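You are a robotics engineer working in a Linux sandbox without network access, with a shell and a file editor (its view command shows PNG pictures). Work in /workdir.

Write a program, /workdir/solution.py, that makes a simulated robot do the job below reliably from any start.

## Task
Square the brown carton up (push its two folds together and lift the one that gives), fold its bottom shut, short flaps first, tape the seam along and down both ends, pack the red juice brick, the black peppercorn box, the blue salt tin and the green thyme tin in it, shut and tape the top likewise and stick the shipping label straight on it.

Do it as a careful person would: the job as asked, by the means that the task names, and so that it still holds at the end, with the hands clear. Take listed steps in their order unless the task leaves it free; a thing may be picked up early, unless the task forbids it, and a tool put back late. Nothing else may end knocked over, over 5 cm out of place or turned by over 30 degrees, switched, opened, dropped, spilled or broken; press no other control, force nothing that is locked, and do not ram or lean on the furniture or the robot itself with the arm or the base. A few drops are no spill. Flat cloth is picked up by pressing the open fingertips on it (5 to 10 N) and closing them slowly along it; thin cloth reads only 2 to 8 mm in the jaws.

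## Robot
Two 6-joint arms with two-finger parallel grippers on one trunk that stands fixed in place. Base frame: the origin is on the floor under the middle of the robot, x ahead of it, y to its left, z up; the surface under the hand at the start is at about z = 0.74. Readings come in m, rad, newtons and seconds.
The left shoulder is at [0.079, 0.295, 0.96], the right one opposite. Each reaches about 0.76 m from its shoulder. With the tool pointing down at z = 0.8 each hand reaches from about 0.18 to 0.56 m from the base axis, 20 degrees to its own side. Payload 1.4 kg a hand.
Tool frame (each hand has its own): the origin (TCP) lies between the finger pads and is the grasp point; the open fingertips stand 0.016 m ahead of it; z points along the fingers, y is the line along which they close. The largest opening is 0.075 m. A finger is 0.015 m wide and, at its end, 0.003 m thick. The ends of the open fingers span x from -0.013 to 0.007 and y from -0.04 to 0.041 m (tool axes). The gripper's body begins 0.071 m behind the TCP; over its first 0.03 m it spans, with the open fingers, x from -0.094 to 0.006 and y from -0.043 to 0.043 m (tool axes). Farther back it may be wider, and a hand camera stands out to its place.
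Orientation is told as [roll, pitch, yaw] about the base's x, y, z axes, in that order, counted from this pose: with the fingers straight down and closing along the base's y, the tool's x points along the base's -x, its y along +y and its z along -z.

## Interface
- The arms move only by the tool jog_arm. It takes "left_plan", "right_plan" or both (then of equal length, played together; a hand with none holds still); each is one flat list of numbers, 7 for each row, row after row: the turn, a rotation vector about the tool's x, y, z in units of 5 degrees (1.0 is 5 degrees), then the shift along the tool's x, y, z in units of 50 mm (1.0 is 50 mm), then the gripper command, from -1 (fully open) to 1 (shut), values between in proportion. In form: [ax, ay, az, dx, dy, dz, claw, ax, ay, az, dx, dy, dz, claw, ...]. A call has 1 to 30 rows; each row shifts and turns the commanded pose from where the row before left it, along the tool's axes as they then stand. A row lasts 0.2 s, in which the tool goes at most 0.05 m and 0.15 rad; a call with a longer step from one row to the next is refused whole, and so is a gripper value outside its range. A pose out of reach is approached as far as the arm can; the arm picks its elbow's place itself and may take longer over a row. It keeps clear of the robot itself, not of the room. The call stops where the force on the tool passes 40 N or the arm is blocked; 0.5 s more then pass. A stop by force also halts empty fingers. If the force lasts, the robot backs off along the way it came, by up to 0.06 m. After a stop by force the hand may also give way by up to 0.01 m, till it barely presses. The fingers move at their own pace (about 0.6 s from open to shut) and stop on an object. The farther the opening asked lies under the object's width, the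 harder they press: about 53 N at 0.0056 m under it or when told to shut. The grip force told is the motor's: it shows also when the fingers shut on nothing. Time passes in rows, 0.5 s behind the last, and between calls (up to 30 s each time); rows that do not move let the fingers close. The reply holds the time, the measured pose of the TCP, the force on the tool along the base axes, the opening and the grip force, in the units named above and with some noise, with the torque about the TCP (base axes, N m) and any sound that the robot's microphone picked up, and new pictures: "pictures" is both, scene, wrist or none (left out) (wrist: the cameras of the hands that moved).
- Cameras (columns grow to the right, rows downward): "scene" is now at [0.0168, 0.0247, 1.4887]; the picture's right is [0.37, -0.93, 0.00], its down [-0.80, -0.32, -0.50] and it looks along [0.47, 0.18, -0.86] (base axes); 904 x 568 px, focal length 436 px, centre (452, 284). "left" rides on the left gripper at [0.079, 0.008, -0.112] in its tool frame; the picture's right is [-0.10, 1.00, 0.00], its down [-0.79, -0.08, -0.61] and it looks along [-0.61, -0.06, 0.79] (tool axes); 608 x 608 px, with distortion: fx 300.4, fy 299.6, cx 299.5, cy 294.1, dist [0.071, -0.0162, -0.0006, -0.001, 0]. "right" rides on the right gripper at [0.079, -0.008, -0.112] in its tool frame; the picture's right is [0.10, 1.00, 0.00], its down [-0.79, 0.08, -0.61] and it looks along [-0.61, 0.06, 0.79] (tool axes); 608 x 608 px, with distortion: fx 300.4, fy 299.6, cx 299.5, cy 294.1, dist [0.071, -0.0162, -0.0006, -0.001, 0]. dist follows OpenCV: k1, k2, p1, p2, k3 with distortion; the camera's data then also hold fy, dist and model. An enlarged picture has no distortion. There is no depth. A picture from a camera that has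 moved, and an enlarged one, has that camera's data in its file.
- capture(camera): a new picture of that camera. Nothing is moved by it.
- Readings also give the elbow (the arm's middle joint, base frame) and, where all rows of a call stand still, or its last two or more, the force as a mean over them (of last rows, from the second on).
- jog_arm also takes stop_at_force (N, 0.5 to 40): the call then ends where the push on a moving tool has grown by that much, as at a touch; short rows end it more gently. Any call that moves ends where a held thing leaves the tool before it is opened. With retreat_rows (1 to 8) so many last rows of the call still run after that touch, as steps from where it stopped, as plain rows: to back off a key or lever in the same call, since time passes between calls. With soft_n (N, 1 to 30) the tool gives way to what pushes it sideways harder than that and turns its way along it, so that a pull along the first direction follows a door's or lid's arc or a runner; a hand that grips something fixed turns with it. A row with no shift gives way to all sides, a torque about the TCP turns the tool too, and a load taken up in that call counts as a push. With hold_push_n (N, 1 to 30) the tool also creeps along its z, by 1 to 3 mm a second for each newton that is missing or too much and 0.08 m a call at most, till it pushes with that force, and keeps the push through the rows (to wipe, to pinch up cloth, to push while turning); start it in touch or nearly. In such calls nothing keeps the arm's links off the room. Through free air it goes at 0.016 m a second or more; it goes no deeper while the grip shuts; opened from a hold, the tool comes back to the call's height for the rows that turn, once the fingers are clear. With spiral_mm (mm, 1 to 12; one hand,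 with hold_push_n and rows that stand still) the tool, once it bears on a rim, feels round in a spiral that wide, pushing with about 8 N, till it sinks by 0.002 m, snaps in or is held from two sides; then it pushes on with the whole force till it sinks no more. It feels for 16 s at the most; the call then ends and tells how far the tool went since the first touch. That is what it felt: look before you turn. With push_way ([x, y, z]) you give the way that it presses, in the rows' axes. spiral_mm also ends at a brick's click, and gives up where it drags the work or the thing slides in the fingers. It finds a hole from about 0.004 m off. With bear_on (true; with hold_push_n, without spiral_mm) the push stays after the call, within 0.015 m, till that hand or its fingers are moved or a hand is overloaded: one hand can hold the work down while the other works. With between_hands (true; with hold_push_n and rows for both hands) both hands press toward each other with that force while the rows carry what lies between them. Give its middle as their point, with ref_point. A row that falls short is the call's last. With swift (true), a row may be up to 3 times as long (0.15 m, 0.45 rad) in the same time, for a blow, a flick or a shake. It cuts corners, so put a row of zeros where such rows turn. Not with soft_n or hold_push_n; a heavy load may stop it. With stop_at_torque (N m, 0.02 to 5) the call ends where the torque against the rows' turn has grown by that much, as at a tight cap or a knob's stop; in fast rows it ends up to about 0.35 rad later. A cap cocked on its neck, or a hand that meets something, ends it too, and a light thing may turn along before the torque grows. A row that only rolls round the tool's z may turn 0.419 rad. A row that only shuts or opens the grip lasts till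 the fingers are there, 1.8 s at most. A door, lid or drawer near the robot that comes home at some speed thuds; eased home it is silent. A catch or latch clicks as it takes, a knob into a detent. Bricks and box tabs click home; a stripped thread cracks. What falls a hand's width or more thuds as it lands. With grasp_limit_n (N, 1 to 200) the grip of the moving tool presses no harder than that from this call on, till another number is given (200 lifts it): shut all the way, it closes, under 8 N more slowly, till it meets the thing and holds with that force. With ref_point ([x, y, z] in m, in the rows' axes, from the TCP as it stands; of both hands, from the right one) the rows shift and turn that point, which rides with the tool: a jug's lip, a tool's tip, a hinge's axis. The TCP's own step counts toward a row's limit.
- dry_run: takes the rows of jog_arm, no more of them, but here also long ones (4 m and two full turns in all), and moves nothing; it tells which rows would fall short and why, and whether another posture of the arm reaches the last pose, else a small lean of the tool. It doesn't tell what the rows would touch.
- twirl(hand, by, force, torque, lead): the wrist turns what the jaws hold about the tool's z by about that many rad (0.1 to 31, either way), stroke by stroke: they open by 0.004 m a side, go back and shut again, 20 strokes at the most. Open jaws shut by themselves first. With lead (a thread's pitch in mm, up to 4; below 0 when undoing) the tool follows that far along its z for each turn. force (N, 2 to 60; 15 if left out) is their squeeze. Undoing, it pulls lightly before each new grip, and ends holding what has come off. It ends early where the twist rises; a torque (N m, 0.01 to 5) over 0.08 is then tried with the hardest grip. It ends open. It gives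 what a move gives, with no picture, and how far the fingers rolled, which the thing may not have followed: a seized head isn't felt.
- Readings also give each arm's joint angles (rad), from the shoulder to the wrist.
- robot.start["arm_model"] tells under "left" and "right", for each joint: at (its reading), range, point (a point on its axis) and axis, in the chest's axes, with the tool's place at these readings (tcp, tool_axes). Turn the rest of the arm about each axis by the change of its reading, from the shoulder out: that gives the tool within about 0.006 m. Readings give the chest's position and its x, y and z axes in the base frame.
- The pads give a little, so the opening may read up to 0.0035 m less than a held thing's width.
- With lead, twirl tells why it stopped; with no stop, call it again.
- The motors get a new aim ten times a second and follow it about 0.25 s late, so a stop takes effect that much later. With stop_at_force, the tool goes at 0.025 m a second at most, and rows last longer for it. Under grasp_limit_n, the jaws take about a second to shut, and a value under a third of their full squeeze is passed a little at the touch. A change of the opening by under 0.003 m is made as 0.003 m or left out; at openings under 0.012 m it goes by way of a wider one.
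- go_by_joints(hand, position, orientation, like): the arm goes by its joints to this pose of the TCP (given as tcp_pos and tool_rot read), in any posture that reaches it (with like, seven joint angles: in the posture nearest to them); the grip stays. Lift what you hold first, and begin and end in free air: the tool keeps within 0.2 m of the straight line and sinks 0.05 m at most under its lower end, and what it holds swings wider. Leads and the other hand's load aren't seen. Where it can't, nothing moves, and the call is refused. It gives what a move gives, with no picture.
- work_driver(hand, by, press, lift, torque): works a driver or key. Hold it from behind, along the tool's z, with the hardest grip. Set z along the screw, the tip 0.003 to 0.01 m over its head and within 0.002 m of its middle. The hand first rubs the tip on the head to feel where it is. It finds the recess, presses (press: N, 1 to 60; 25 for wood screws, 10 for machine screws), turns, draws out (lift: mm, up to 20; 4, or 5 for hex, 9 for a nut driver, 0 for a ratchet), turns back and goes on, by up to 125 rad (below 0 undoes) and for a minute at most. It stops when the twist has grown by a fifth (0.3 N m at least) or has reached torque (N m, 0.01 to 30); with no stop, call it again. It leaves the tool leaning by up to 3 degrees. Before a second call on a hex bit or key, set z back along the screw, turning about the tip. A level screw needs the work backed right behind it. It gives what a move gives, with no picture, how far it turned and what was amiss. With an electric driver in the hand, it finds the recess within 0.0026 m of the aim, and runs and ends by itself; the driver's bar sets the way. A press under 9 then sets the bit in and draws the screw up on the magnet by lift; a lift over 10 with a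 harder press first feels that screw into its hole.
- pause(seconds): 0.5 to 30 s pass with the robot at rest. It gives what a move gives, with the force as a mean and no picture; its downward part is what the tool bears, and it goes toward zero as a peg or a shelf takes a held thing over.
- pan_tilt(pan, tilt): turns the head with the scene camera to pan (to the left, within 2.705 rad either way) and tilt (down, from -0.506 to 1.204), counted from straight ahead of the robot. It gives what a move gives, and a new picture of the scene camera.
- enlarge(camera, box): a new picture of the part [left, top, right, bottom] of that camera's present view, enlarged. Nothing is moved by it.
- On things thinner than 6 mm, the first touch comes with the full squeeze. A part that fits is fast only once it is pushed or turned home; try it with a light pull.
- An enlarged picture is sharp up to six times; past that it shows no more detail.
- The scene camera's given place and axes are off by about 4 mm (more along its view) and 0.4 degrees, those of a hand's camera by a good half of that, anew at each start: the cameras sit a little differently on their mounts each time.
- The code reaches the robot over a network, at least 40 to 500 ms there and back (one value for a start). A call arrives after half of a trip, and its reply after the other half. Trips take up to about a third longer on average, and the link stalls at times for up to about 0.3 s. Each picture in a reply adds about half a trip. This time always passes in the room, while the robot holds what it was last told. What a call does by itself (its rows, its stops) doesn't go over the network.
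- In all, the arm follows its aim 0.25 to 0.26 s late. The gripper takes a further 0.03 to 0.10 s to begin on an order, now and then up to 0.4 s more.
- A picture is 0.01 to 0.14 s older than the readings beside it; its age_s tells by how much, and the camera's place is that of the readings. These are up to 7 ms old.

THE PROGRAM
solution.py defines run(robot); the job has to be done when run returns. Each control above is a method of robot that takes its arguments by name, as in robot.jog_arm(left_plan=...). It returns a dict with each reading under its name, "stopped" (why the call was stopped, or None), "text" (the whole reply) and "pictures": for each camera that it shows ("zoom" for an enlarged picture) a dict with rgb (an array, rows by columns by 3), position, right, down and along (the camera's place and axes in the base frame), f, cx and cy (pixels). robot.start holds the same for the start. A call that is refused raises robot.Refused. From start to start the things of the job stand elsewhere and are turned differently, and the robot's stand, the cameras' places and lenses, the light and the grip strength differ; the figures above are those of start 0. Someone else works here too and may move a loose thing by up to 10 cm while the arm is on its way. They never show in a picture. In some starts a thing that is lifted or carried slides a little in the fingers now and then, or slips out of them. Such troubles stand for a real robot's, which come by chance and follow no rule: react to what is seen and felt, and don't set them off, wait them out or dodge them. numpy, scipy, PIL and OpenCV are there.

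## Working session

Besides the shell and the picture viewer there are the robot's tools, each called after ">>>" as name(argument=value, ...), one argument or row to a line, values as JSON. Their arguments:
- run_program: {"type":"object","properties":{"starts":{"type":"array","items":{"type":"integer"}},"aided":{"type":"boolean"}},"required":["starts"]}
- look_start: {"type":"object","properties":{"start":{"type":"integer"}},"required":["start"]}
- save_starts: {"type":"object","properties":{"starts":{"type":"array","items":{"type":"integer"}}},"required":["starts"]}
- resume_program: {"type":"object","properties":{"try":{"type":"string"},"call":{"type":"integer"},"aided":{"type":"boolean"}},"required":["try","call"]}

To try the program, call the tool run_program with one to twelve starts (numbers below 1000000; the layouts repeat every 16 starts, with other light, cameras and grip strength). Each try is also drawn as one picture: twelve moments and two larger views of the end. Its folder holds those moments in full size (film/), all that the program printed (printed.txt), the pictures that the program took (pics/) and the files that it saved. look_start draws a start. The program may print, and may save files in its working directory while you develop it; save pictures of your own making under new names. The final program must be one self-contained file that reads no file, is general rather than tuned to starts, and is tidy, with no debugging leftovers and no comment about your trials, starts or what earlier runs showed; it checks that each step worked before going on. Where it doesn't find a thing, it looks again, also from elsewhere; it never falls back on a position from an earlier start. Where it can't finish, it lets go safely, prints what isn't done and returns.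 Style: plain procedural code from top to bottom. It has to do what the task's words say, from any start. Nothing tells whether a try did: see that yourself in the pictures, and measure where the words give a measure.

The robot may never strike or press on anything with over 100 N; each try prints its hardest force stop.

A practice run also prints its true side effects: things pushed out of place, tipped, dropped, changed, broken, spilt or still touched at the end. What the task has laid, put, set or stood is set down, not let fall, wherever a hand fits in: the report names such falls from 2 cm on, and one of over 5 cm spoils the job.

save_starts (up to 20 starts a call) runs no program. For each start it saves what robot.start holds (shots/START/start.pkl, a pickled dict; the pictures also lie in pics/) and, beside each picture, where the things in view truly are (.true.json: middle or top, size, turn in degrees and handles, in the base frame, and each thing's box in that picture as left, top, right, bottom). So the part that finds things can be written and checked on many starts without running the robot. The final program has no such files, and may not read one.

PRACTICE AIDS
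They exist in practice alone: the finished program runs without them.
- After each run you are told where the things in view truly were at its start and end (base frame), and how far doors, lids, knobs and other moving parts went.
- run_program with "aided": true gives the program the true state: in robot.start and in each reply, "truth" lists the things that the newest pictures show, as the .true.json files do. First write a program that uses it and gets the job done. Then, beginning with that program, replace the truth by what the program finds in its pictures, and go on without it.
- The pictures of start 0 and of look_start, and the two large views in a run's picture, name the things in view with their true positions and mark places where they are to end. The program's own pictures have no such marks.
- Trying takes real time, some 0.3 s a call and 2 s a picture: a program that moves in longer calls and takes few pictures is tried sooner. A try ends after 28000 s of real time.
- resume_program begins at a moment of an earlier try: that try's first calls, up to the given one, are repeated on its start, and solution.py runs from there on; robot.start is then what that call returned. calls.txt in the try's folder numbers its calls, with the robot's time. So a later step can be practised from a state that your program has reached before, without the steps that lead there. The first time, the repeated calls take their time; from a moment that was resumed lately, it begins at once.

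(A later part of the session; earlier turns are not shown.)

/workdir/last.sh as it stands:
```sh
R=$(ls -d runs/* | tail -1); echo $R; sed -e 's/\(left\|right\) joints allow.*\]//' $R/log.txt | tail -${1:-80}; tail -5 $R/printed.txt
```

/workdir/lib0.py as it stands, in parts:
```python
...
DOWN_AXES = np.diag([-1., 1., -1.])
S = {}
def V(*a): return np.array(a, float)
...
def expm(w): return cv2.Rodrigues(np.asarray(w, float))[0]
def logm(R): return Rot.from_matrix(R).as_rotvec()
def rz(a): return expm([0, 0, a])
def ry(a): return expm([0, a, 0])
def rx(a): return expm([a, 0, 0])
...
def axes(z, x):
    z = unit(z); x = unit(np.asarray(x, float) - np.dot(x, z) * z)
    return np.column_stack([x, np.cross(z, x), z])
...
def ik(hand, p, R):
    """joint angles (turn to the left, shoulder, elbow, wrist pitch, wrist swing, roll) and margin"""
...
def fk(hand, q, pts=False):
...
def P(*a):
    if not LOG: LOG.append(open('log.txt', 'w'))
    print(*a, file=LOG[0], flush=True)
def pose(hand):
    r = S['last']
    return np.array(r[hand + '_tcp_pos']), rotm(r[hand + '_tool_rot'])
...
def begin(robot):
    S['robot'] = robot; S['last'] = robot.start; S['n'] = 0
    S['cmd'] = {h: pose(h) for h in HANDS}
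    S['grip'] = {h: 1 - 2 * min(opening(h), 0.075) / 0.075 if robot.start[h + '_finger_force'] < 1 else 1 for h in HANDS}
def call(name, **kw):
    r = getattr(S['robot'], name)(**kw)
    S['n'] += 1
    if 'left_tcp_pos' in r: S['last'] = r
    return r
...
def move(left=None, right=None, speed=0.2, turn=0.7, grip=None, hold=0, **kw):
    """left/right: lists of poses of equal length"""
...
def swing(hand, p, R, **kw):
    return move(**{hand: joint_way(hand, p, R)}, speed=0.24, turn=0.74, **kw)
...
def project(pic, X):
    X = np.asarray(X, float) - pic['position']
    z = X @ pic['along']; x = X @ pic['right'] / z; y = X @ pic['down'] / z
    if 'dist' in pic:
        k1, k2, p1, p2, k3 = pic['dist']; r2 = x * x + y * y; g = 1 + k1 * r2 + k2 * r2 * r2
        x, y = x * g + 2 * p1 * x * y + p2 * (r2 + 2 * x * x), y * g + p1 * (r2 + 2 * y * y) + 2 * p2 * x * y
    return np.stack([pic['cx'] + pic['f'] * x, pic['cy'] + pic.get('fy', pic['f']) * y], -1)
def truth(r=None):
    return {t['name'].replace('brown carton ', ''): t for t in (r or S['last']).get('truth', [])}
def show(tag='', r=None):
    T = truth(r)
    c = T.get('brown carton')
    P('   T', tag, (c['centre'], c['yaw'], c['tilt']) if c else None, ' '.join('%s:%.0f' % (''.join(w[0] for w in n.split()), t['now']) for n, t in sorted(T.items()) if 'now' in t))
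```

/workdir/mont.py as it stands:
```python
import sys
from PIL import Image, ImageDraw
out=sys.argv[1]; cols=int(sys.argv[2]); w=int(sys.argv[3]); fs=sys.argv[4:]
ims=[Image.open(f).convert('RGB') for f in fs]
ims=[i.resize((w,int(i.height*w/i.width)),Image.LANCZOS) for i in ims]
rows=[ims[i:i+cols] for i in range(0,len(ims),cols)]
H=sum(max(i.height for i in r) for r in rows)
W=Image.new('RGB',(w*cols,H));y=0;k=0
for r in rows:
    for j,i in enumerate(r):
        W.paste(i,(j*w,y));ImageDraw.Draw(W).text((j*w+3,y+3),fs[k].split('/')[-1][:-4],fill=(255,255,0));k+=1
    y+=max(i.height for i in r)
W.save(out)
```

View /workdir/v/a.png

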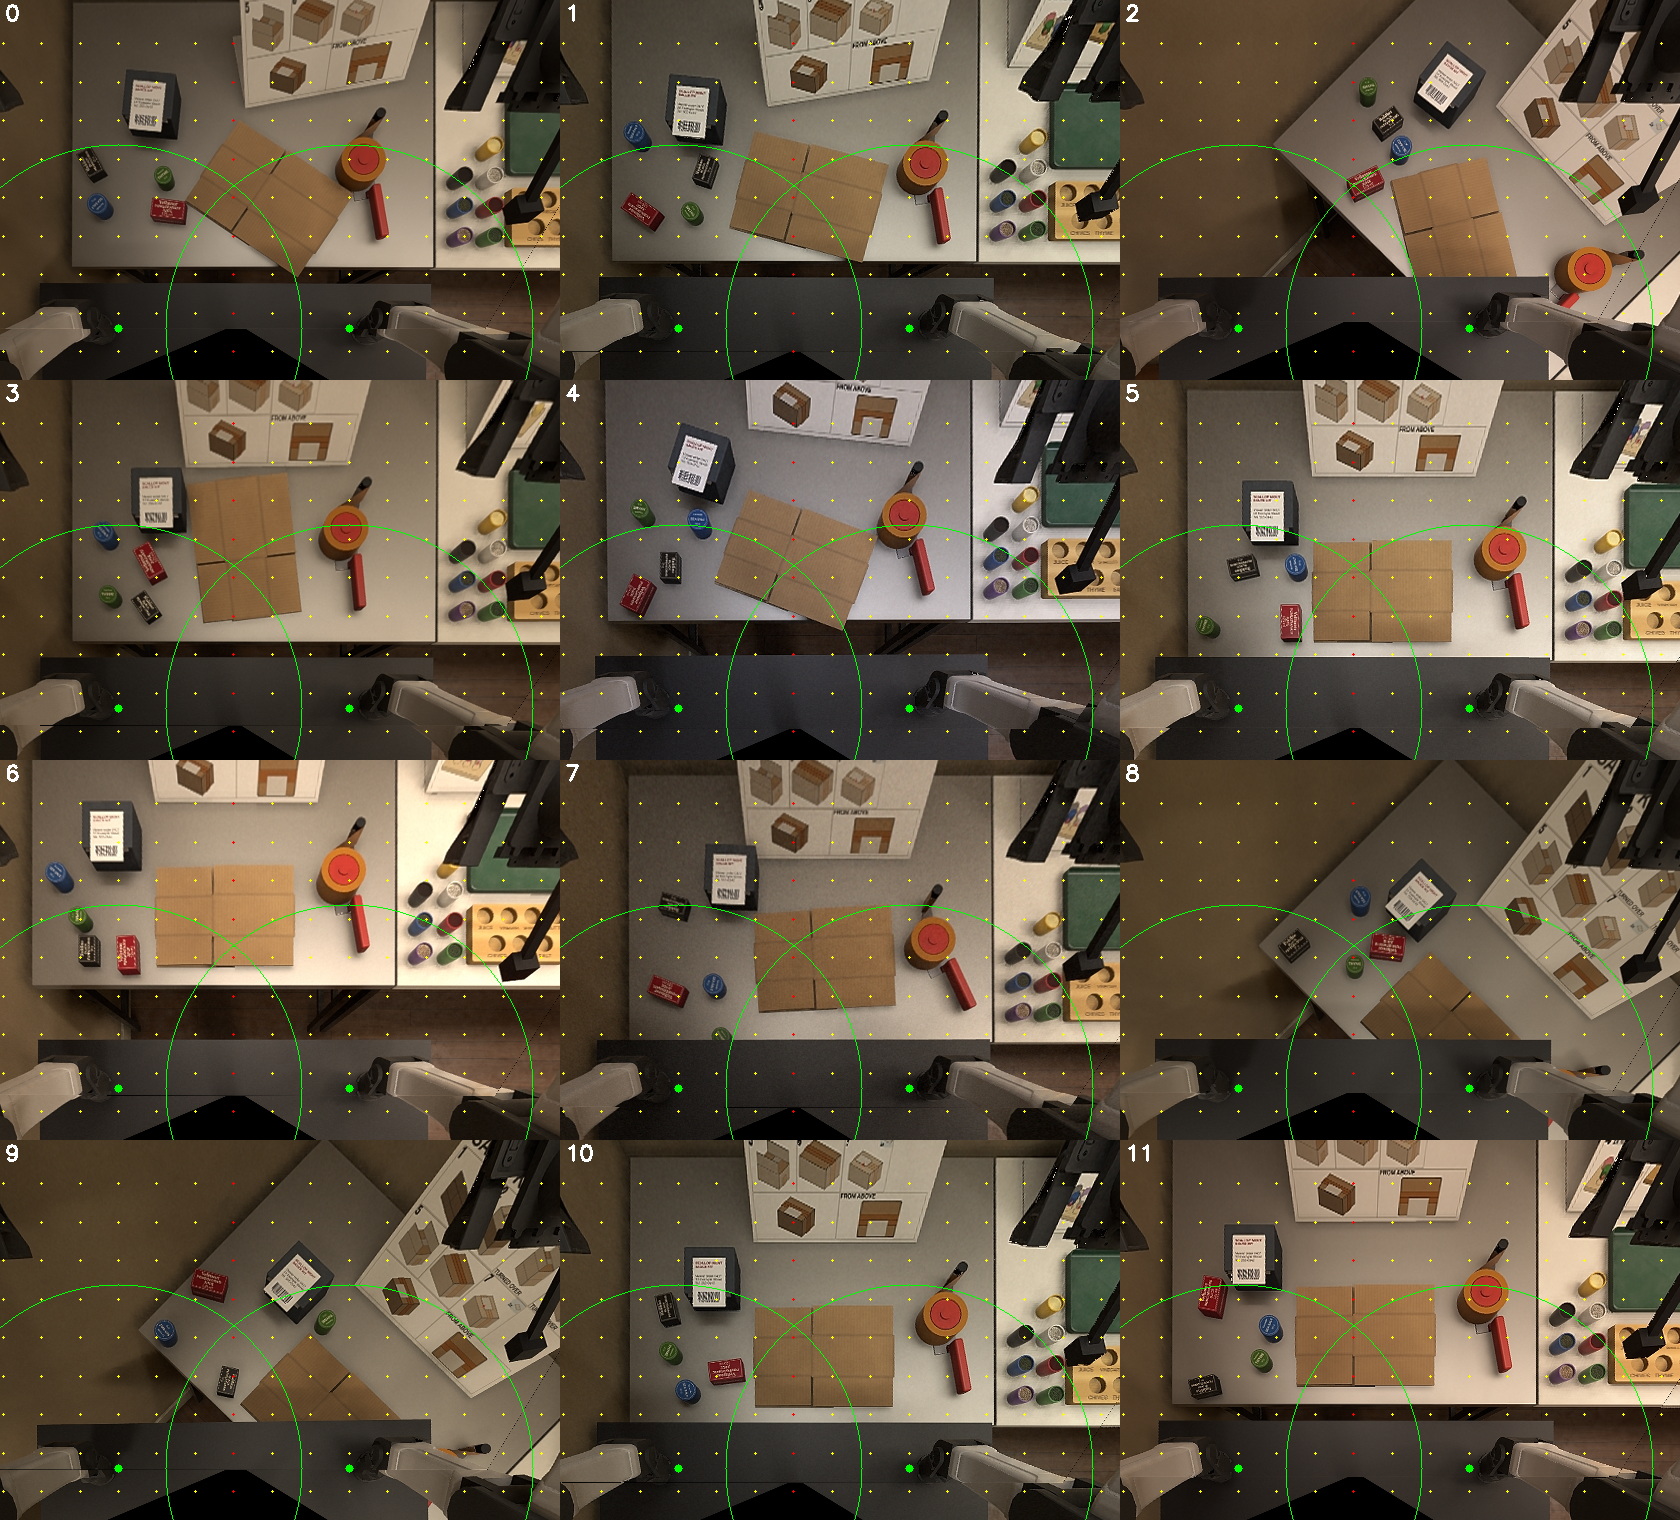

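```bash
cd /workdir; cat > x2.py <<'E'
def tip(p,R,y=0.0): return (np.array(p,float)-R@V(0,y,0.016),R)
def snap(tag=''):
    r=call('capture',camera='scene');show(tag,r);return r
def run(robot):
    begin(robot)
    call('pan_tilt',pan=0,tilt=1.0)
    c=V(0.405,0.05,0.74);A=rz(0*D)
    W=lambda x,y,z:c+A@V(x,y,z)
    RL=A@rx(-25*D)@DOWN_AXES;RR=A@rx(20*D)@DOWN_AXES
    S['grip']['left']=1;S['grip']['right']=1
    xl,xr=-0.03,-0.03
    swing('left',*tip(W(xl,0.120,0.08),RL))
    swing('right',*tip(W(xr,-0.272,0.08),RR))
    move(left=[tip(W(xl,0.120,0.01),RL)],right=[tip(W(xr,-0.272,0.01),RR)],speed=0.08)
    for z in (0.0,-0.006,-0.012,-0.018,-0.012):
        move(left=[tip(W(xl,0.120,z),RL)],right=[tip(W(xr,-0.272,z),RR)],speed=0.03)
    z=-0.010
    move(left=[tip(W(xl,0.105,z),RL)],right=[tip(W(xr,-0.255,z),RR)],speed=0.03)
    show('touch')
    move(left=[tip(W(xl,0.095,z),RL)],right=[tip(W(xr,-0.240,z),RR)],speed=0.03)
    snap('push')
    for a in (2,5,10,20,35,50,70,90,105):
        move(right=[tip(W(xr,-0.105-0.135*np.cos(a*D),0.135*np.sin(a*D)-0.004),RR)],speed=0.06)
        show('nopic') if a not in (10,50,90,105) else snap(a)
    for a in (90,70,50,30):
        move(right=[tip(W(xr,-0.105-0.135*np.cos(a*D),0.135*np.sin(a*D)),RR)],speed=0.06)
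        show('nopic')
    snap()
E
cat lib0.py x2.py > solution.py
```

```text
(no output)
```

>>> run_program(
  starts=[11],
  aided=true,
)

```text
start 11: the program ran to its end; ended at 32 s after 30 calls; force stops 0; side effects: kit carton left is still touched; kit carton right is still touched; picture: runs/008_start11/film.png
truly, at the start (base frame, m): brown carton middle [0.405, 0.05, 0.742], turned -90.0 degrees; red juice brick middle [0.497, 0.362, 0.758], turned -11.0 degrees; brown carton inside top [0.358, 0.05, 0.818], turned -90.0 degrees; black peppercorn box middle [0.27, 0.383, 0.755], turned 103.0 degrees; blue salt tin middle [0.415, 0.213, 0.76], turned -22.0 degrees; green thyme tin middle [0.334, 0.237, 0.759], turned -35.0 degrees; shipping label middle [0.55, 0.25, 0.815], turned -90.0 degrees; brown carton back bottom flap middle [0.314, -0.1, 0.751], turned to 0.0 degrees (shut 90.0, open 0.0); brown carton front bottom flap middle [0.314, 0.05, 0.742], turned to 0.0 degrees (shut 90.0, open 0.0); brown carton left bottom flap middle [0.318, 0.08, 0.748], turned to 0.0 degrees (shut 90.0, open 0.0); brown carton back wall middle [0.405, -0.1, 0.751], turned to 178.0 degrees (shut 90.0, open 0.0); brown carton left wall middle [0.405, 0.08, 0.748], turned to 2.0 degrees (shut 90.0, open 0.0); brown carton back top flap middle [0.496, -0.1, 0.751], turned to 0.0 degrees (shut 90.0, open 0.0); brown carton front top flap middle [0.496, 0.05, 0.742], turned to 0.0 degrees (shut 90.0, open 0.0); brown carton left top flap middle [0.492, 0.08, 0.748], turned to 0.0 degrees (shut 90.0, open 0.0); label feeder middle [0.576, 0.25, 0.777], turned -90.0 degrees
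truly, at the end (base frame, m): brown carton middle [0.407, 0.065, 0.762], turned -90.0 degrees; red juice brick middle [0.497, 0.362, 0.758], turned -11.0 degrees; brown carton inside top [0.359, 0.079, 0.837], turned -90.0 degrees; black peppercorn box middle [0.27, 0.383, 0.755], turned 103.0 degrees; blue salt tin middle [0.416, 0.232, 0.76], turned -21.0 degrees; green thyme tin middle [0.334, 0.237, 0.759], turned -35.0 degrees; shipping label middle [0.55, 0.25, 0.815], turned -90.0 degrees; brown carton left wall middle [0.407, 0.095, 0.762], turned to 2.0 degrees (shut 90.0, open 0.0); brown carton right wall middle [0.406, -0.112, 0.798], turned to 2.0 degrees (shut 90.0, open 0.0); brown carton right bottom flap middle [0.318, -0.111, 0.798], turned to -0.0 degrees (shut 90.0, open 0.0); brown carton left bottom flap middle [0.319, 0.096, 0.762], turned to 0.0 degrees (shut 90.0, open 0.0); brown carton back wall middle [0.406, -0.081, 0.799], turned to 178.0 degrees (shut 90.0, open 0.0); brown carton back bottom flap middle [0.315, -0.081, 0.799], turned to 0.0 degrees (shut 90.0, open 0.0); brown carton front bottom flap middle [0.315, 0.065, 0.762], turned to 0.0 degrees (shut 90.0, open 0.0); brown carton left top flap middle [0.494, 0.095, 0.762], turned to 0.0 degrees (shut 90.0, open 0.0); brown carton front top flap middle [0.498, 0.064, 0.762], turned to 0.0 degrees (shut 90.0, open 0.0)
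truly, parts that move: brown carton back bottom flap turns from 90 (shut) to 0 (open) degrees: 0 at the start, 0 to 0 on the way, 0 at the end; brown carton front bottom flap turns from 90 (shut) to 0 (open) degrees: 0 at the start, 0 to 0 on the way, 0 at the end; brown carton left bottom flap turns from 90 (shut) to 0 (open) degrees: 0 at the start, 0 to 0 on the way, 0 at the end; brown carton back wall turns from 90 (shut) to 0 (open) degrees: 178 at the start, 178 to 178 on the way, 178 at the end; brown carton left wall turns from 90 (shut) to 0 (open) degrees: 2 at the start, 2 to 2.1 on the way, 2 at the end; brown carton back top flap turns from 90 (shut) to 0 (open) degrees: 0 at the start, 0 to 0 on the way, 0 at the end; brown carton front top flap turns from 90 (shut) to 0 (open) degrees: 0 at the start, 0 to 0 on the way, 0 at the end; brown carton left top flap turns from 90 (shut) to 0 (open) degrees: 0 at the start, 0 to 0 on the way, 0 at the end
```

```bash
cd /workdir; bash last.sh; R=$(ls -d runs/* | tail -1); python3 mont.py v/a.png 3 500 $(ls $R/pics/*scene.png | tail -6)
```

```text
runs/008_start11
#2 t=4.1 l p=[0.3764 0.1812 0.8388] e=[1.4 4.4 4.3] er=[ 0.5 -0.9 -0.1] F=[-3.3  1.3  1.8] o=0.0000 
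#3 t=7.1 r p=[ 0.3777 -0.2289  0.839 ] e=[ 2.7 -1.4  4. ] er=[-0.7 -0.6  0.1] F=[4.9 0.2 0.4] o=0.0000 
#4 t=8.7 l p=[0.3789 0.1766 0.7729] e=[ 3.9 -0.2  8.4] er=[-0.1 -1.  -0.1] F=[-0.1  1.4  5. ] o=0.0000 | r p=[ 0.3773 -0.2287  0.7697] e=[ 2.3 -1.2  4.7] er=[-0.6 -0.7  0.1] F=[ 0.3 -0.6  2.2] o=0.0000 
#5 t=9.7 l p=[0.3801 0.1714 0.7684] e=[ 5.1 -5.4 13.9] er=[-1.8 -1.2 -0.2] F=[-1.9  1.   6.1] o=0.0000 | r p=[ 0.3778 -0.2279  0.7585] e=[ 2.8 -0.4  3.5] er=[-0.6 -0.6  0.2] F=[-3.7 -0.2  2.6] o=0.0000 
#6 t=10.5 l p=[0.3812 0.1684 0.7657] e=[ 6.2 -8.4 17.2] er=[-2.8 -1.4 -0.3] F=[-3.3  0.   7.4] o=0.0000 | r p=[ 0.3778 -0.228   0.755 ] e=[ 2.8 -0.5  6. ] er=[-0.5 -0.5  0.1] F=[-2.9  0.4  3.7] o=0.0000 
#7 t=11.3 l p=[0.3827 0.1666 0.763 ] e=[  7.7 -10.2  20.5] er=[-3.6 -1.6 -0.3] F=[-1.7 -1.  10.7] o=0.0000 | r p=[ 0.3776 -0.2259  0.7544] e=[ 2.6  1.6 11.4] er=[ 0.3 -0.4  0.2] F=[-3.5 -0.8  7.1] o=0.0000 
#8 t=12.1 l p=[0.3834 0.1633 0.761 ] e=[  8.4 -13.5  24.5] er=[-4.4 -1.7 -0.4] F=[-5.1 -0.1 11.4] o=0.0000 | r p=[ 0.377  -0.2242  0.7529] e=[ 2.   3.3 15.9] er=[ 1.  -0.3  0.4] F=[-4.9 -0.5 10.8] o=0.0000 
#9 t=12.9 l p=[0.3834 0.1632 0.7614] e=[  8.4 -13.6  18.9] er=[-4.4 -1.7 -0.4] F=[-3.6 -0.2  9.4] o=0.0000 | r p=[ 0.3769 -0.224   0.7534] e=[ 1.9  3.5 10.4] er=[ 1.  -0.3  0.4] F=[ 1.  -0.2  4.8] o=0.0000 
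#10 t=14.1 l p=[0.383  0.1584 0.7586] e=[ 8.  -3.4 14.1] er=[-2.4 -1.6  0.2] F=[-0.9  2.5  7.2] o=0.0000 | r p=[ 0.3767 -0.2203  0.7539] e=[ 1.7 -9.8  8.9] er=[-0.4  0.1 -0.5] F=[-0.1 -5.9  7.1] o=0.0000 
   T touch ([0.405, 0.05, 0.742], -90.0, 0) bbf:0 btf:0 bw:178 fbf:0 ftf:0 lbf:0 ltf:0 lw:2
#11 t=15.3 l p=[0.3822 0.1539 0.7589] e=[ 7.2  2.1 14.4] er=[-1.8 -1.1  0.8] F=[-2.   3.4  8.1] o=0.0000 | r p=[ 0.3766 -0.2181  0.7538] e=[  1.6 -22.6   8.8] er=[-2.9  0.5 -1.1] F=[ 1.1 -9.5  9.8] o=0.0000 
   T push ([0.405, 0.047, 0.742], -90.0, 0) bbf:0 btf:0 bw:178 fbf:0 ftf:0 lbf:0 ltf:0 lw:2
#13 t=16.3 r p=[ 0.3767 -0.2112  0.7553] e=[  1.7 -15.8  -0.4] er=[-3.1  0.1 -0.1] F=[ 5.1 -4.6  1.4] o=0.0000 
   T nopic ([0.405, 0.047, 0.742], -90.0, 0) bbf:0 btf:0 bw:178 fbf:0 ftf:0 lbf:0 ltf:0 lw:2
#14 t=17.1 r p=[ 0.3766 -0.2113  0.7557] e=[  1.6 -16.3  -7.1] er=[-3.1  0.1 -0.1] F=[ 5.7 -3.5 -1.7] o=0.0000 
   T nopic ([0.405, 0.047, 0.742], -90.0, 0) bbf:0 btf:0 bw:178 fbf:0 ftf:0 lbf:0 ltf:0 lw:2
#15 t=18.0 r p=[ 0.376  -0.2111  0.7648] e=[  1.  -17.7  -9.7] er=[-3.2  0.  -0.1] F=[ 0.8 -5.1 -1.6] o=0.0000 
   T 10 ([0.405, 0.047, 0.744], -90.0, 1) bbf:0 btf:0 bw:178 fbf:0 ftf:0 lbf:0 ltf:0 lw:2
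#17 t=19.1 r p=[ 0.3744 -0.209   0.7864] e=[ -0.6 -21.7 -10.8] er=[-4.1 -0.1  0.1] F=[ 0.1 -5.7 -3.2] o=0.0000 
   T nopic ([0.405, 0.047, 0.751], -90.0, 5) bbf:0 btf:0 bw:178 fbf:0 ftf:0 lbf:0 ltf:0 lw:2
#18 t=20.3 r p=[ 0.3743 -0.2034  0.8154] e=[ -0.7 -32.3 -13.1] er=[-6.6  0.1  0. ] F=[ 0.3 -8.2 -2.7] o=0.0000 
   T nopic ([0.404, 0.048, 0.759], -90.0, 9) bbf:0 btf:0 bw:178 fbf:0 ftf:0 lbf:0 ltf:0 lw:2
#19 t=21.5 r p=[ 0.3738 -0.1957  0.8399] e=[ -1.2 -48.5 -14.6] er=[-10.3   0.6  -0.1] F=[  0.3 -12.9  -1.3] o=0.0000 
   T 50 ([0.404, 0.05, 0.766], -90.0, 13) bbf:0 btf:0 bw:178 fbf:0 ftf:0 lbf:0 ltf:0 lw:2
#21 t=23.1 r p=[ 0.3671 -0.1832  0.8641] e=[ -7.9 -76.6 -13.8] er=[-16.5   2.1   0.3] F=[  3.8 -17.7   2.2] o=0.0000 
   T nopic ([0.402, 0.053, 0.773], -91.0, 17) bbf:0 btf:0 bw:178 fbf:0 ftf:0 lbf:0 ltf:0 lw:2
#22 t=24.4 r p=[ 0.3517 -0.1602  0.8833] e=[-23.3 -99.7  -2.7] er=[-21.4   4.7   0.6] F=[ -8.1 -24.1   5.5] o=0.0000 
   T 90 ([0.398, 0.067, 0.779], -94.0, 21) bbf:0 btf:0 bw:178 fbf:0 ftf:0 lbf:0 ltf:0 lw:2
#24 t=25.8 r p=[ 0.351  -0.1457  0.88  ] e=[ -24.  -120.2   -1.4] er=[-25.3   5.5   0.3] F=[ -6.4 -27.    6.5] o=0.0000 
   T 105 ([0.399, 0.079, 0.778], -95.0, 20) bbf:0 btf:0 bw:178 fbf:0 ftf:0 lbf:0 ltf:0 lw:2
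#26 t=27.1 r p=[ 0.3505 -0.1477  0.8824] e=[-24.5 -87.2  -7.6] er=[-21.7   5.4   0.2] F=[  3.6 -12.    7. ] o=0.0000 
   T nopic ([0.399, 0.08, 0.778], -95.0, 21) bbf:0 btf:0 bw:178 fbf:0 ftf:0 lbf:0 ltf:0 lw:2
#27 t=28.5 r p=[ 0.3515 -0.1559  0.872 ] e=[-23.5 -49.3  -9.9] er=[-12.9   5.1   0.5] F=[ 1.9 -7.8  2.7] o=0.0000 
   T nopic ([0.399, 0.079, 0.775], -94.0, 19) bbf:0 btf:0 bw:178 fbf:0 ftf:0 lbf:0 ltf:0 lw:2
#28 t=29.9 r p=[ 0.3658 -0.1694  0.8522] e=[ -9.2 -22.2  -6.3] er=[-6.1  2.2  0. ] F=[ 4.7 -3.5  1. ] o=0.0000 
   T nopic ([0.404, 0.075, 0.77], -92.0, 16) bbf:0 btf:0 bw:178 fbf:0 ftf:0 lbf:0 ltf:0 lw:2
#29 t=31.3 r p=[ 0.3751 -0.1881  0.8235] e=[  0.1 -10.7   1. ] er=[-3.3 -0.4 -0. ] F=[-2.6 -1.5  3.5] o=0.0000 
   T nopic ([0.407, 0.065, 0.762], -90.0, 11) bbf:0 btf:0 bw:178 fbf:0 ftf:0 lbf:0 ltf:0 lw:2
   T  ([0.407, 0.065, 0.762], -90.0, 11) bbf:0 btf:0 bw:178 fbf:0 ftf:0 lbf:0 ltf:0 lw:2
```

View /workdir/v/a.png

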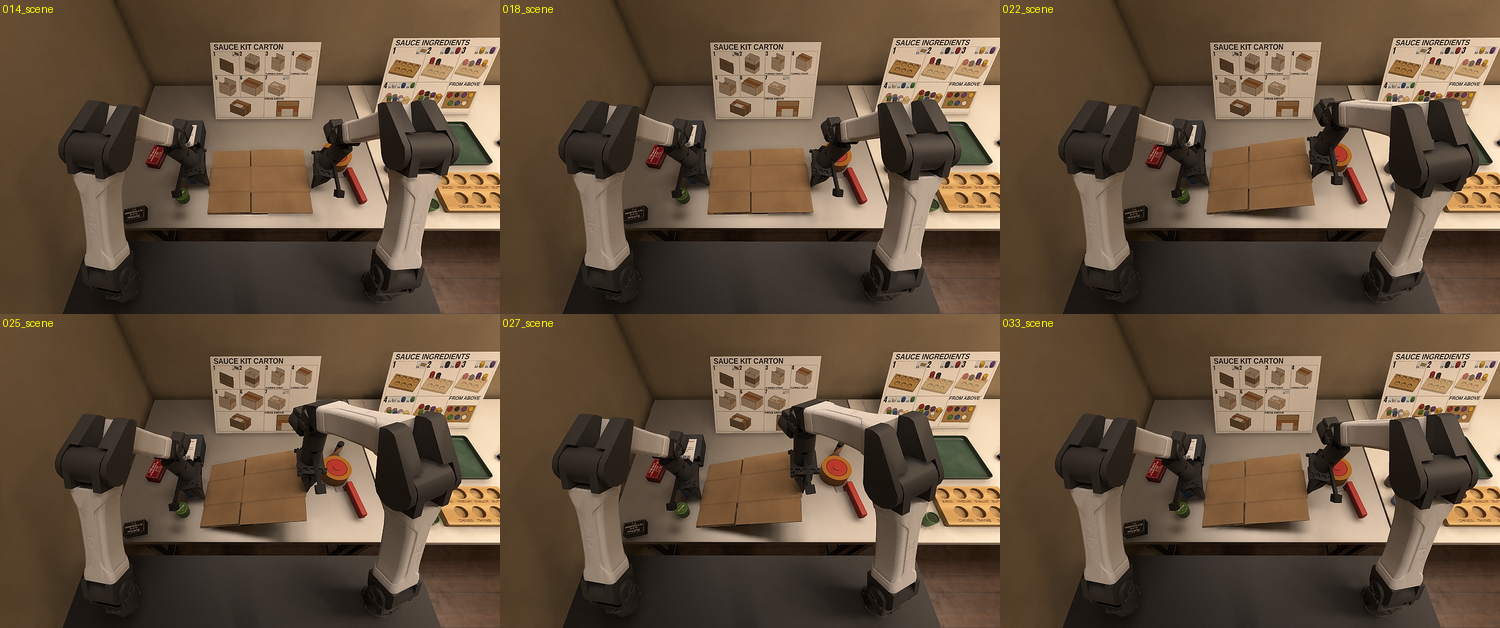

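```bash
cd /workdir; cat >> lib0.py <<'E'
STIFF = V(80, 80, 80, 10, 10, 10)
def jacobian(hand, q, point):
    """6x6: motion of a point (tool frame) and turn of the tool per joint"""
    p, R = fk(hand, q); J = np.zeros((6, 6))
    for i in range(6):
        p2, R2 = fk(hand, q + 1e-4 * np.eye(6)[i])
        J[:, i] = np.r_[p2 + R2 @ point - p - R @ point, logm(R2 @ R.T)] / 1e-4
    return J
def pressing(hand, p, R, F, point=V(0, 0, 0.016), M=V(0, 0, 0)):
    q = ik(hand, p, R)[0]
    return fk(hand, q + jacobian(hand, q, point).T @ np.r_[F, M] / STIFF)
def felt(hand, point=V(0, 0, 0.016)):
    q = ik(hand, *pose(hand))[0]; dq = ik(hand, *S['cmd'][hand])[0] - q
    J = jacobian(hand, q, point)[:3].T / STIFF[:, None]
    return np.linalg.lstsq(J, dq, rcond=None)[0]
def tip(p,R,y=0.0): return (np.array(p,float)-R@V(0,y,0.016),R)
def tip_of(hand): p,R=pose(hand); return p+R@V(0,0,0.016)
def snap(tag=''):
    r=call('capture',camera='scene');show(tag,r);return r
E
sed -i "s/'%s:%.0f' % (''.join/'%s:%.1f' % (''.join/" lib0.py
python3 - <<'E'
exec(open('/workdir/lib0.py').read())
RR=rx(20*D)@DOWN_AXES
for p,e,er,F in [((0.351,-0.1457,0.88),(-24,-120.2,-1.4),(-25.3,5.5,0.3),(-6.4,-27,6.5)),((0.3517,-0.1602,0.8833),(-23.3,-99.7,-2.7),(-21.4,4.7,0.6),(-8.1,-24.1,5.5)),((0.3671,-0.1832,0.8641),(-7.9,-76.6,-13.8),(-16.5,2.1,0.3),(3.8,-17.7,2.2)),((0.377,-0.2242,0.7529),(2,3.3,15.9),(1,-.3,.4),(-4.9,-.5,10.8))]:
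    p=V(*p);R=expm(V(*er)*D)@RR
    q=ik('right',p,R)[0];qc=ik('right',p-V(*e)/1000,RR)[0]
    tau=jacobian('right',q,V(0,0,0.016))[:3].T@V(*F)
    print(q-qc,tau,tau/(q-qc))
E
cat > x2.py <<'E'
def run(robot):
    begin(robot)
    call('pan_tilt',pan=0,tilt=1.0)
    S['grip']['left']=1;S['grip']['right']=1
    first=True
    for tl,tr in ((-10,10),(-25,-15),(15,-15)):
        T=truth()['brown carton'];c=V(*T['centre'][:2],0.74);A=rz((T['yaw']+90)*D)
        W=lambda x,y,z:c+A@V(x,y,z)
        RL=A@rx(tl*D)@DOWN_AXES;RR=A@rx(tr*D)@DOWN_AXES
        if first:
            swing('left',*tip(W(0,0.125,0.08),RL))
            swing('right',*tip(W(0,-0.275,0.08),RR));first=False
        move(left=[tip(W(0,0.125,0.03),RL),tip(W(0,0.125,-0.008),RL)],right=[tip(W(0,-0.275,0.03),RR),tip(W(0,-0.275,-0.008),RR)],speed=0.08)
        for f,z in ((5,0),(12,0),(18,0.003),(24,0.003),(30,0.01)):
            move(left=[pressing('left',*tip(W(0,0.108,-0.002),RL),A@V(0,-f,-2))],right=[pressing('right',*tip(W(0,-0.258,z),RR),A@V(0,f,0))],speed=0.04)
            P('   tips',A.T@(tip_of('left')-c),A.T@(tip_of('right')-c),A.T@felt('left'),A.T@felt('right'));show(f)
            if truth()['left wall']['now']>5: break
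        snap()
        if truth()['left wall']['now']>5: break
        move(left=[tip(W(0,0.125,0.0),RL)],right=[tip(W(0,-0.275,0.0),RR)],speed=0.08)
E
cat lib0.py x2.py > solution.py
```

```text
[-0.096  -0.033   0.0367  0.3087 -0.3385 -0.1099] [-6.8376 -0.32    4.5176  4.8344 -3.8909 -1.2114] [ 71.2138   9.6942 123.0551  15.6617  11.4959  11.0219]
[-0.0803 -0.0296  0.0292  0.2492 -0.3012 -0.1024] [-5.8688 -0.1151  4.4532  4.5368 -3.4234 -1.0671] [ 73.0716   3.8883 152.3196  18.2035  11.3676  10.4246]
[-0.0732  0.0054  0.014   0.1271 -0.2563 -0.0938] [-5.8727 -0.5171  0.0809  0.4644 -3.2117 -0.771 ] [ 80.18   -95.8629   5.763    3.6546  12.5291   8.2197]
[ 0.0023 -0.0396 -0.0101  0.0453  0.0173 -0.0047] [ 0.2411 -2.1526  0.649   1.6237  0.683   0.1515] [106.7554  54.4219 -64.2903  35.8529  39.5124 -32.1729]
```

>>> run_program(
  starts=[1],
  aided=true,
)

```text
start 1: the program ran to its end; ended at 56 s after 27 calls; force stops 0; side effects: kit carton back is still touched; kc label feed is still touched; kit carton left is still touched; picture: runs/009_start1/film.png
truly, at the start (base frame, m): brown carton middle [0.413, 0.04, 0.742], turned -105.0 degrees; red juice brick middle [0.348, 0.387, 0.758], turned 56.0 degrees; brown carton inside top [0.368, 0.052, 0.818], turned -105.0 degrees; black peppercorn box middle [0.453, 0.229, 0.755], turned -18.0 degrees; blue salt tin middle [0.536, 0.399, 0.76], turned -25.0 degrees; green thyme tin middle [0.343, 0.261, 0.759], turned 39.0 degrees; shipping label middle [0.557, 0.246, 0.815], turned -96.0 degrees; brown carton back bottom flap middle [0.286, -0.081, 0.751], turned to 0.0 degrees (shut 90.0, open 0.0); brown carton front bottom flap middle [0.325, 0.064, 0.742], turned to 0.0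 degrees (shut 90.0, open 0.0); brown carton left bottom flap middle [0.337, 0.092, 0.748], turned to 0.0 degrees (shut 90.0, open 0.0); brown carton back wall middle [0.375, -0.105, 0.751], turned to 178.0 degrees (shut 90.0, open 0.0); brown carton left wall middle [0.421, 0.069, 0.748], turned to 2.0 degrees (shut 90.0, open 0.0); brown carton back top flap middle [0.463, -0.128, 0.751], turned to 0.0 degrees (shut 90.0, open 0.0); brown carton front top flap middle [0.502, 0.017, 0.742], turned to 0.0 degrees (shut 90.0, open 0.0); brown carton left top flap middle [0.506, 0.047, 0.748], turned to 0.0 degrees (shut 90.0, open 0.0); label feeder middle [0.583, 0.243, 0.777], turned -96.0 degrees
truly, at the end (base frame, m): brown carton middle [0.418, 0.165, 0.745], turned -101.0 degrees; red juice brick middle [0.348, 0.387, 0.758], turned 56.0 degrees; brown carton inside top [0.371, 0.172, 0.822], turned -101.0 degrees; black peppercorn box middle [0.473, 0.303, 0.755], turned -21.0 degrees; blue salt tin middle [0.536, 0.399, 0.76], turned -25.0 degrees; green thyme tin middle [0.356, 0.309, 0.759], turned 44.0 degrees; shipping label middle [0.591, 0.295, 0.815], turned -112.0 degrees; brown carton left wall middle [0.424, 0.194, 0.753], turned to 2.0 degrees (shut 90.0, open 0.0); brown carton back wall middle [0.389, 0.018, 0.749], turned to 178.0 degrees (shut 90.0, open 0.0); brown carton left top flap middle [0.51, 0.177, 0.753], turned to 0.1 degrees (shut 90.0, open 0.0); brown carton back top flap middle [0.478, 0.0, 0.749], turned to 0.2 degrees (shut 90.0, open 0.0); brown carton left bottom flap middle [0.338, 0.211, 0.753], turned to 0.1 degrees (shut 90.0, open 0.0); brown carton front top flap middle [0.508, 0.147, 0.746], turned to 0.2 degrees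 (shut 90.0, open 0.0); brown carton back bottom flap middle [0.299, 0.036, 0.749], turned to 0.2 degrees (shut 90.0, open 0.0); brown carton front bottom flap middle [0.329, 0.183, 0.745], turned to 0.0 degrees (shut 90.0, open 0.0); label feeder middle [0.615, 0.286, 0.777], turned -112.0 degrees
truly, parts that move: brown carton back bottom flap turns from 90 (shut) to 0 (open) degrees: 0 at the start, 0 to 0.2 on the way, 0.2 at the end; brown carton front bottom flap turns from 90 (shut) to 0 (open) degrees: 0 at the start, 0 to 0 on the way, 0 at the end; brown carton left bottom flap turns from 90 (shut) to 0 (open) degrees: 0 at the start, 0 to 0.1 on the way, 0.1 at the end; brown carton back wall turns from 90 (shut) to 0 (open) degrees: 178 at the start, 178 to 178 on the way, 178 at the end; brown carton left wall turns from 90 (shut) to 0 (open) degrees: 2 at the start, 2 to 2 on the way, 2 at the end; brown carton back top flap turns from 90 (shut) to 0 (open) degrees: 0 at the start, 0 to 0.2 on the way, 0.2 at the end; brown carton front top flap turns from 90 (shut) to 0 (open) degrees: 0 at the start, 0 to 0.3 on the way, 0.2 at the end; brown carton left top flap turns from 90 (shut) to 0 (open) degrees: 0 at the start, 0 to 0.3 on the way, 0.1 at the end
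```

```bash
cd /workdir; bash last.sh | grep -v '^#' | sed 's/bbf.*lw/lw/';  bash last.sh | grep '^#' | tail -6
```

```text
runs/009_start1
   tips [0.0038 0.1011 0.0014] [-0.0009 -0.2548  0.0019] [-0.2756 -3.7343 -2.9407] [ 0.2486  3.9589 -0.816 ]
   T 5 ([0.413, 0.042, 0.742], -105.0, 0) lw:2.0
   tips [0.0039 0.0986 0.0021] [-0.001  -0.253   0.0024] [ -0.2872 -10.4276  -3.0423] [ 0.2463 10.811  -0.7945]
   T 12 ([0.413, 0.042, 0.742], -105.0, 0) lw:2.0
   tips [0.0037 0.0964 0.002 ] [-0.0011 -0.2518  0.0027] [ -0.416  -16.1235  -2.8066] [ 0.3393 15.8601  1.5894]
   T 18 ([0.413, 0.042, 0.742], -105.0, 0) lw:2.0
   tips [0.0038 0.0937 0.0026] [-0.0011 -0.2503  0.0033] [ -0.7113 -21.8538  -2.6984] [ 0.4268 21.7874  1.2752]
   T 24 ([0.413, 0.043, 0.742], -105.0, 0) lw:2.0
   tips [0.0036 0.0916 0.0026] [-0.0013 -0.2487  0.0076] [ -0.8723 -27.5709  -2.5198] [ 0.402  26.7741  3.6955]
   T 30 ([0.413, 0.043, 0.743], -105.0, 1) lw:2.0
   T  ([0.413, 0.043, 0.743], -105.0, 1) lw:2.0
   tips [0.0064 0.0908 0.0121] [ 0.0087 -0.233   0.0015] [-0.4703 -2.6461 -5.1683] [-0.0462  0.9407 -1.5093]
   T 5 ([0.411, 0.074, 0.742], -101.0, 0) lw:2.0
   tips [-0.004   0.0583  0.017 ] [ 0.0162 -0.2029  0.0008] [-0.4053 -2.3076 -2.4405] [ 0.2667  2.7674 -0.1404]
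   T 12 ([0.412, 0.102, 0.742], -98.0, 0) lw:2.0
   tips [-0.0106  0.0331  0.0257] [ 0.0129 -0.1999  0.0014] [-0.3324 -2.3322 -1.6443] [0.6199 7.9972 1.2615]
   T 18 ([0.411, 0.103, 0.742], -98.0, 0) lw:2.0
   tips [-0.0167  0.0065  0.0385] [ 0.0024 -0.1769  0.0028] [-0.4867 -1.9554 -1.0055] [2.0757 9.8074 2.3256]
   T 24 ([0.413, 0.125, 0.742], -100.0, 0) lw:2.0
   tips [-0.0272 -0.0167  0.0508] [-0.0009 -0.1488  0.0133] [-0.5907 -1.223  -0.1026] [3.3823 9.9386 3.6908]
   T 30 ([0.421, 0.151, 0.746], -101.0, 2) lw:2.0
   T  ([0.422, 0.153, 0.746], -101.0, 2) lw:2.0
   tips [0.0053 0.1068 0.0017] [ 0.0018 -0.2605  0.0037] [-0.3518 -3.6997 -3.3568] [-0.2027  4.6959 -1.0428]
   T 5 ([0.424, 0.167, 0.742], -102.0, 0) lw:2.0
   tips [0.005  0.1049 0.0011] [ 0.0011 -0.2578  0.0039] [ -0.1555 -10.5052  -3.4814] [ 0.119  11.3423 -1.2252]
   T 12 ([0.424, 0.167, 0.742], -102.0, 0) lw:2.0
   tips [0.0049 0.112  0.0039] [-0.0025 -0.2693  0.0068] [0. 0. 0.] [0. 0. 0.]
   T 18 ([0.424, 0.167, 0.742], -102.0, 0) lw:2.0
   tips [-0.0004  0.1123  0.0052] [-0.008  -0.2713  0.0111] [0. 0. 0.] [0. 0. 0.]
   T 24 ([0.421, 0.167, 0.742], -102.0, 0) lw:2.0
   tips [-0.0043  0.1102  0.0069] [-0.0111 -0.2746  0.0273] [0. 0. 0.] [0. 0. 0.]
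   T 30 ([0.419, 0.166, 0.742], -102.0, 0) lw:2.0
   T  ([0.419, 0.166, 0.742], -102.0, 0) lw:2.0
#21 t=38.7 l p=[0.4498 0.2606 0.7572] e=[ 9.6 24.  11.5] er=[ 3.9 -1.7  0. ] F=[2.2 5.  1.4] o=0.0000 | r p=[ 0.3842 -0.0929  0.7592] e=[-11.7 -34.4   2.7] er=[-6.3  3.2  0.1] F=[-5.5 -9.2  0.5] o=0.0000 
#22 t=40.9 l p=[0.4493 0.2588 0.7567] e=[15.3 56.5 12.7] er=[10.9 -2.6  0.1] F=[-3.  12.7  4. ] o=0.0000 | r p=[ 0.3841 -0.0902  0.7594] e=[-28.7 -76.9  -5.2] er=[-15.4   7.6   0.3] F=[ 3.2 -9.5 -0.5] o=0.0000 
#23 t=43.3 l p=[0.4503 0.2652 0.7593] e=[23.  92.1 14.5] er=[18.9 -4.2 -0.7] F=[-0.7  1.   0.3] o=0.0000 | r p=[ 0.3788 -0.1002  0.7621] e=[ -46.1 -125.6  -18.4] er=[-26.3  11.9   0.6] F=[-0.2 -0.8 -1.3] o=0.0000  stopped in row 6 (right hand): the arm was blocked (hand on something outside); the commanded pose is now the measured one
#24 t=49.0 l p=[0.4453 0.2661 0.7605] e=[ 26.1 121.6  12.8] er=[26.  -5.1 -1.4] F=[0.4 1.2 0.4] o=0.0000 | r p=[ 0.3733 -0.101   0.7663] e=[ -61.2 -164.5  -32.6] er=[-35.6  15.4  -0.6] F=[-0.1 -1.1 -0.1] o=0.0000  stopped in row 23 (right hand): the arm was blocked (hand on something outside); the commanded pose is now the measured one
#25 t=55.1 l p=[0.4413 0.2645 0.7622] e=[ 31.4 147.9   9.5] er=[32.7 -6.6 -1.9] F=[-1.6  1.3  1.8] o=0.0000 | r p=[ 0.3697 -0.1037  0.7825] e=[ -70.1 -203.   -45.7] er=[-44.4  17.8  -1.2] F=[-0.8 -1.5  0.7] o=0.0000  stopped in row 28 (left hand): the arm was blocked (hand on something outside); the commanded pose is now the measured one
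#27 t=56.3 l p=[0.4465 0.267  0.7584] e=[ -1.5 -12.    2.9] er=[-3.5  0.5  1. ] F=[ 4.8 -2.   1.6] o=0.0000 | r p=[ 0.3876 -0.083   0.7651] e=[ 7.6 23.7  9.6] er=[ 5.2 -1.3 -2.1] F=[0.  1.6 4.9] o=0.0000 
```

```bash
cd /workdir
cat > x2.py <<'E'
def run(robot):
    begin(robot)
    call('pan_tilt',pan=0,tilt=1.0)
    S['grip']['left']=1;S['grip']['right']=1
    T=truth()['brown carton'];c=V(*T['centre'][:2],0.74);A=rz((T['yaw']+90)*D)
    W=lambda x,y,z:c+A@V(x,y,z)
    RR=A@rx(25*D)@ry(-10*D)@DOWN_AXES
    RL=A@axes(V(np.sin(35*D),0,-np.cos(35*D)),V(0,1,0))
    swing('right',*tip(W(0,-0.2,0.06),RR))
    move(right=[tip(W(0,-0.2,0.012),RR),pressing('right',*tip(W(0,-0.2,0.012),RR),V(0,0,-8))],speed=0.06)
    yl=-0.12
    swing('left',*tip(W(-0.15,yl,0.06),RL))
    move(left=[tip(W(-0.15,yl,-0.008),RL)],speed=0.06)
    r=call('capture',camera='left');u=project(r['pictures']['left'],W(-0.128,-0.105,0.005));call('enlarge',camera='left',box=[int(u[0]-100),int(u[1]-100),int(u[0]+100),int(u[1]+100)])
    move(left=[pressing('left',*tip(W(-0.128,yl,-0.002),RL),A@V(3,0,0))],speed=0.04);show('edge')
    for a in (10,25,45,65):
        move(left=[pressing('left',*tip(W(-0.053-0.066*np.cos(a*D),yl,0.008+0.066*np.sin(a*D)),RL),V(0,0,0.5))],speed=0.05);show(a);P(A.T@(tip_of('left')-c),felt('left'))
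    snap()
    move(left=[tip(W(-0.10,-0.09,0.02),RL)],speed=0.05);show('down')
    move(left=[tip(W(-0.088,-0.085,0.004),RL),pressing('left',*tip(W(-0.088,-0.085,0.004),RL),V(0,0,-8))],speed=0.05);show('pressed')
    RR=A@rx(20*D)@DOWN_AXES
    move(right=[tip(W(-0.03,-0.2,0.04),RR),tip(W(-0.03,-0.275,0.04),RR),tip(W(-0.03,-0.275,-0.006),RR)],speed=0.08)
    move(right=[pressing('right',*tip(W(-0.03,-0.257,0.0),RR),A@V(0,5,0))],speed=0.04);snap('B')
    for a in (5,10,20,30,45):
        move(right=[pressing('right',*tip(W(-0.03,-0.105-0.152*np.cos(a*D),0.152*np.sin(a*D)-0.003),RR),A@V(0,5*np.cos(a*D),-5*np.sin(a*D)+1.5))],speed=0.05);show(a);P(A.T@(tip_of('right')-c),felt('right'))
    snap()
    move(right=[tip(W(-0.03,-0.275,0.10),RR)],speed=0.05);show('released')
    call('pause',seconds=5);snap('later')
E
cat lib0.py x2.py > solution.py
```

```text
(no output)
```

>>> run_program(
  starts=[6],
  aided=true,
)

```text
start 6: the program ran to its end; ended at 45 s after 27 calls; force stops 0; side effects: kit carton back bottom is still touched; picture: runs/010_start6/film.png
truly, at the start (base frame, m): brown carton middle [0.505, 0.1, 0.742], turned -90.0 degrees; red juice brick middle [0.398, 0.269, 0.758], turned 2.0 degrees; brown carton inside top [0.458, 0.1, 0.818], turned -90.0 degrees; black peppercorn box middle [0.41, 0.37, 0.755], turned 0.0 degrees; blue salt tin middle [0.594, 0.443, 0.76], turned -133.0 degrees; green thyme tin middle [0.488, 0.39, 0.759], turned -179.0 degrees; shipping label middle [0.65, 0.3, 0.815], turned -90.0 degrees; brown carton back bottom flap middle [0.414, -0.05, 0.751], turned to 0.0 degrees (shut 90.0, open 0.0); brown carton front bottom flap middle [0.414, 0.1, 0.742], turned to 0.0 degrees (shut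 90.0, open 0.0); brown carton left bottom flap middle [0.418, 0.13, 0.748], turned to 0.0 degrees (shut 90.0, open 0.0); brown carton right bottom flap middle [0.418, -0.08, 0.744], turned to -0.0 degrees (shut 90.0, open 0.0); brown carton back wall middle [0.505, -0.05, 0.751], turned to 178.0 degrees (shut 90.0, open 0.0); brown carton left wall middle [0.505, 0.13, 0.748], turned to 2.0 degrees (shut 90.0, open 0.0); brown carton back top flap middle [0.596, -0.05, 0.751], turned to 0.0 degrees (shut 90.0, open 0.0); brown carton left top flap middle [0.592, 0.13, 0.748], turned to 0.0 degrees (shut 90.0, open 0.0); brown carton front top flap middle [0.596, 0.1, 0.742], turned to 0.0 degrees (shut 90.0, open 0.0)
truly, at the end (base frame, m): brown carton middle [0.505, 0.105, 0.742], turned -90.0 degrees; red juice brick middle [0.398, 0.269, 0.758], turned 2.0 degrees; blue salt tin middle [0.594, 0.443, 0.76], turned -133.0 degrees; green thyme tin middle [0.488, 0.39, 0.759], turned -179.0 degrees; shipping label middle [0.65, 0.3, 0.815], turned -90.0 degrees; brown carton back bottom flap middle [0.415, -0.046, 0.751], turned to 0.5 degrees (shut 90.0, open 0.0); brown carton right bottom flap middle [0.419, -0.076, 0.744], turned to -0.1 degrees (shut 90.0, open 0.0); brown carton front bottom flap middle [0.414, 0.104, 0.743], turned to 1.2 degrees (shut 90.0, open 0.0); brown carton back wall middle [0.506, -0.045, 0.751], turned to 178.0 degrees (shut 90.0, open 0.0); brown carton left bottom flap middle [0.418, 0.134, 0.749], turned to -1.3 degrees (shut 90.0, open 0.0); brown carton right wall middle [0.506, -0.076, 0.744], turned to 2.0 degrees (shut 90.0, open 0.0); red tape gun middle [0.554, -0.281, 0.769], turned 10.0 degrees; brown carton left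 wall middle [0.505, 0.135, 0.748], turned to 2.0 degrees (shut 90.0, open 0.0); brown carton back top flap middle [0.598, -0.045, 0.751], turned to 0.1 degrees (shut 90.0, open 0.0); brown carton front top flap middle [0.597, 0.105, 0.742], turned to 0.3 degrees (shut 90.0, open 0.0); brown carton left top flap middle [0.593, 0.135, 0.748], turned to 0.1 degrees (shut 90.0, open 0.0)
truly, parts that move: brown carton back bottom flap turns from 90 (shut) to 0 (open) degrees: 0 at the start, 0 to 1.9 on the way, 0.5 at the end; brown carton front bottom flap turns from 90 (shut) to 0 (open) degrees: 0 at the start, 0 to 2.4 on the way, 1.2 at the end; brown carton left bottom flap turns from 90 (shut) to 0 (open) degrees: 0 at the start, -1.9 to 0 on the way, -1.3 at the end; brown carton right bottom flap turns from 90 (shut) to 0 (open) degrees: -0 at the start, -1.4 to 0.3 on the way, -0.1 at the end; brown carton back wall turns from 90 (shut) to 0 (open) degrees: 178 at the start, 178 to 178 on the way, 178 at the end; brown carton left wall turns from 90 (shut) to 0 (open) degrees: 2 at the start, 2 to 2 on the way, 2 at the end; brown carton back top flap turns from 90 (shut) to 0 (open) degrees: 0 at the start, 0 to 0.1 on the way, 0.1 at the end; brown carton left top flap turns from 90 (shut) to 0 (open) degrees: 0 at the start, 0 to 0.1 on the way, 0.1 at the end
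```

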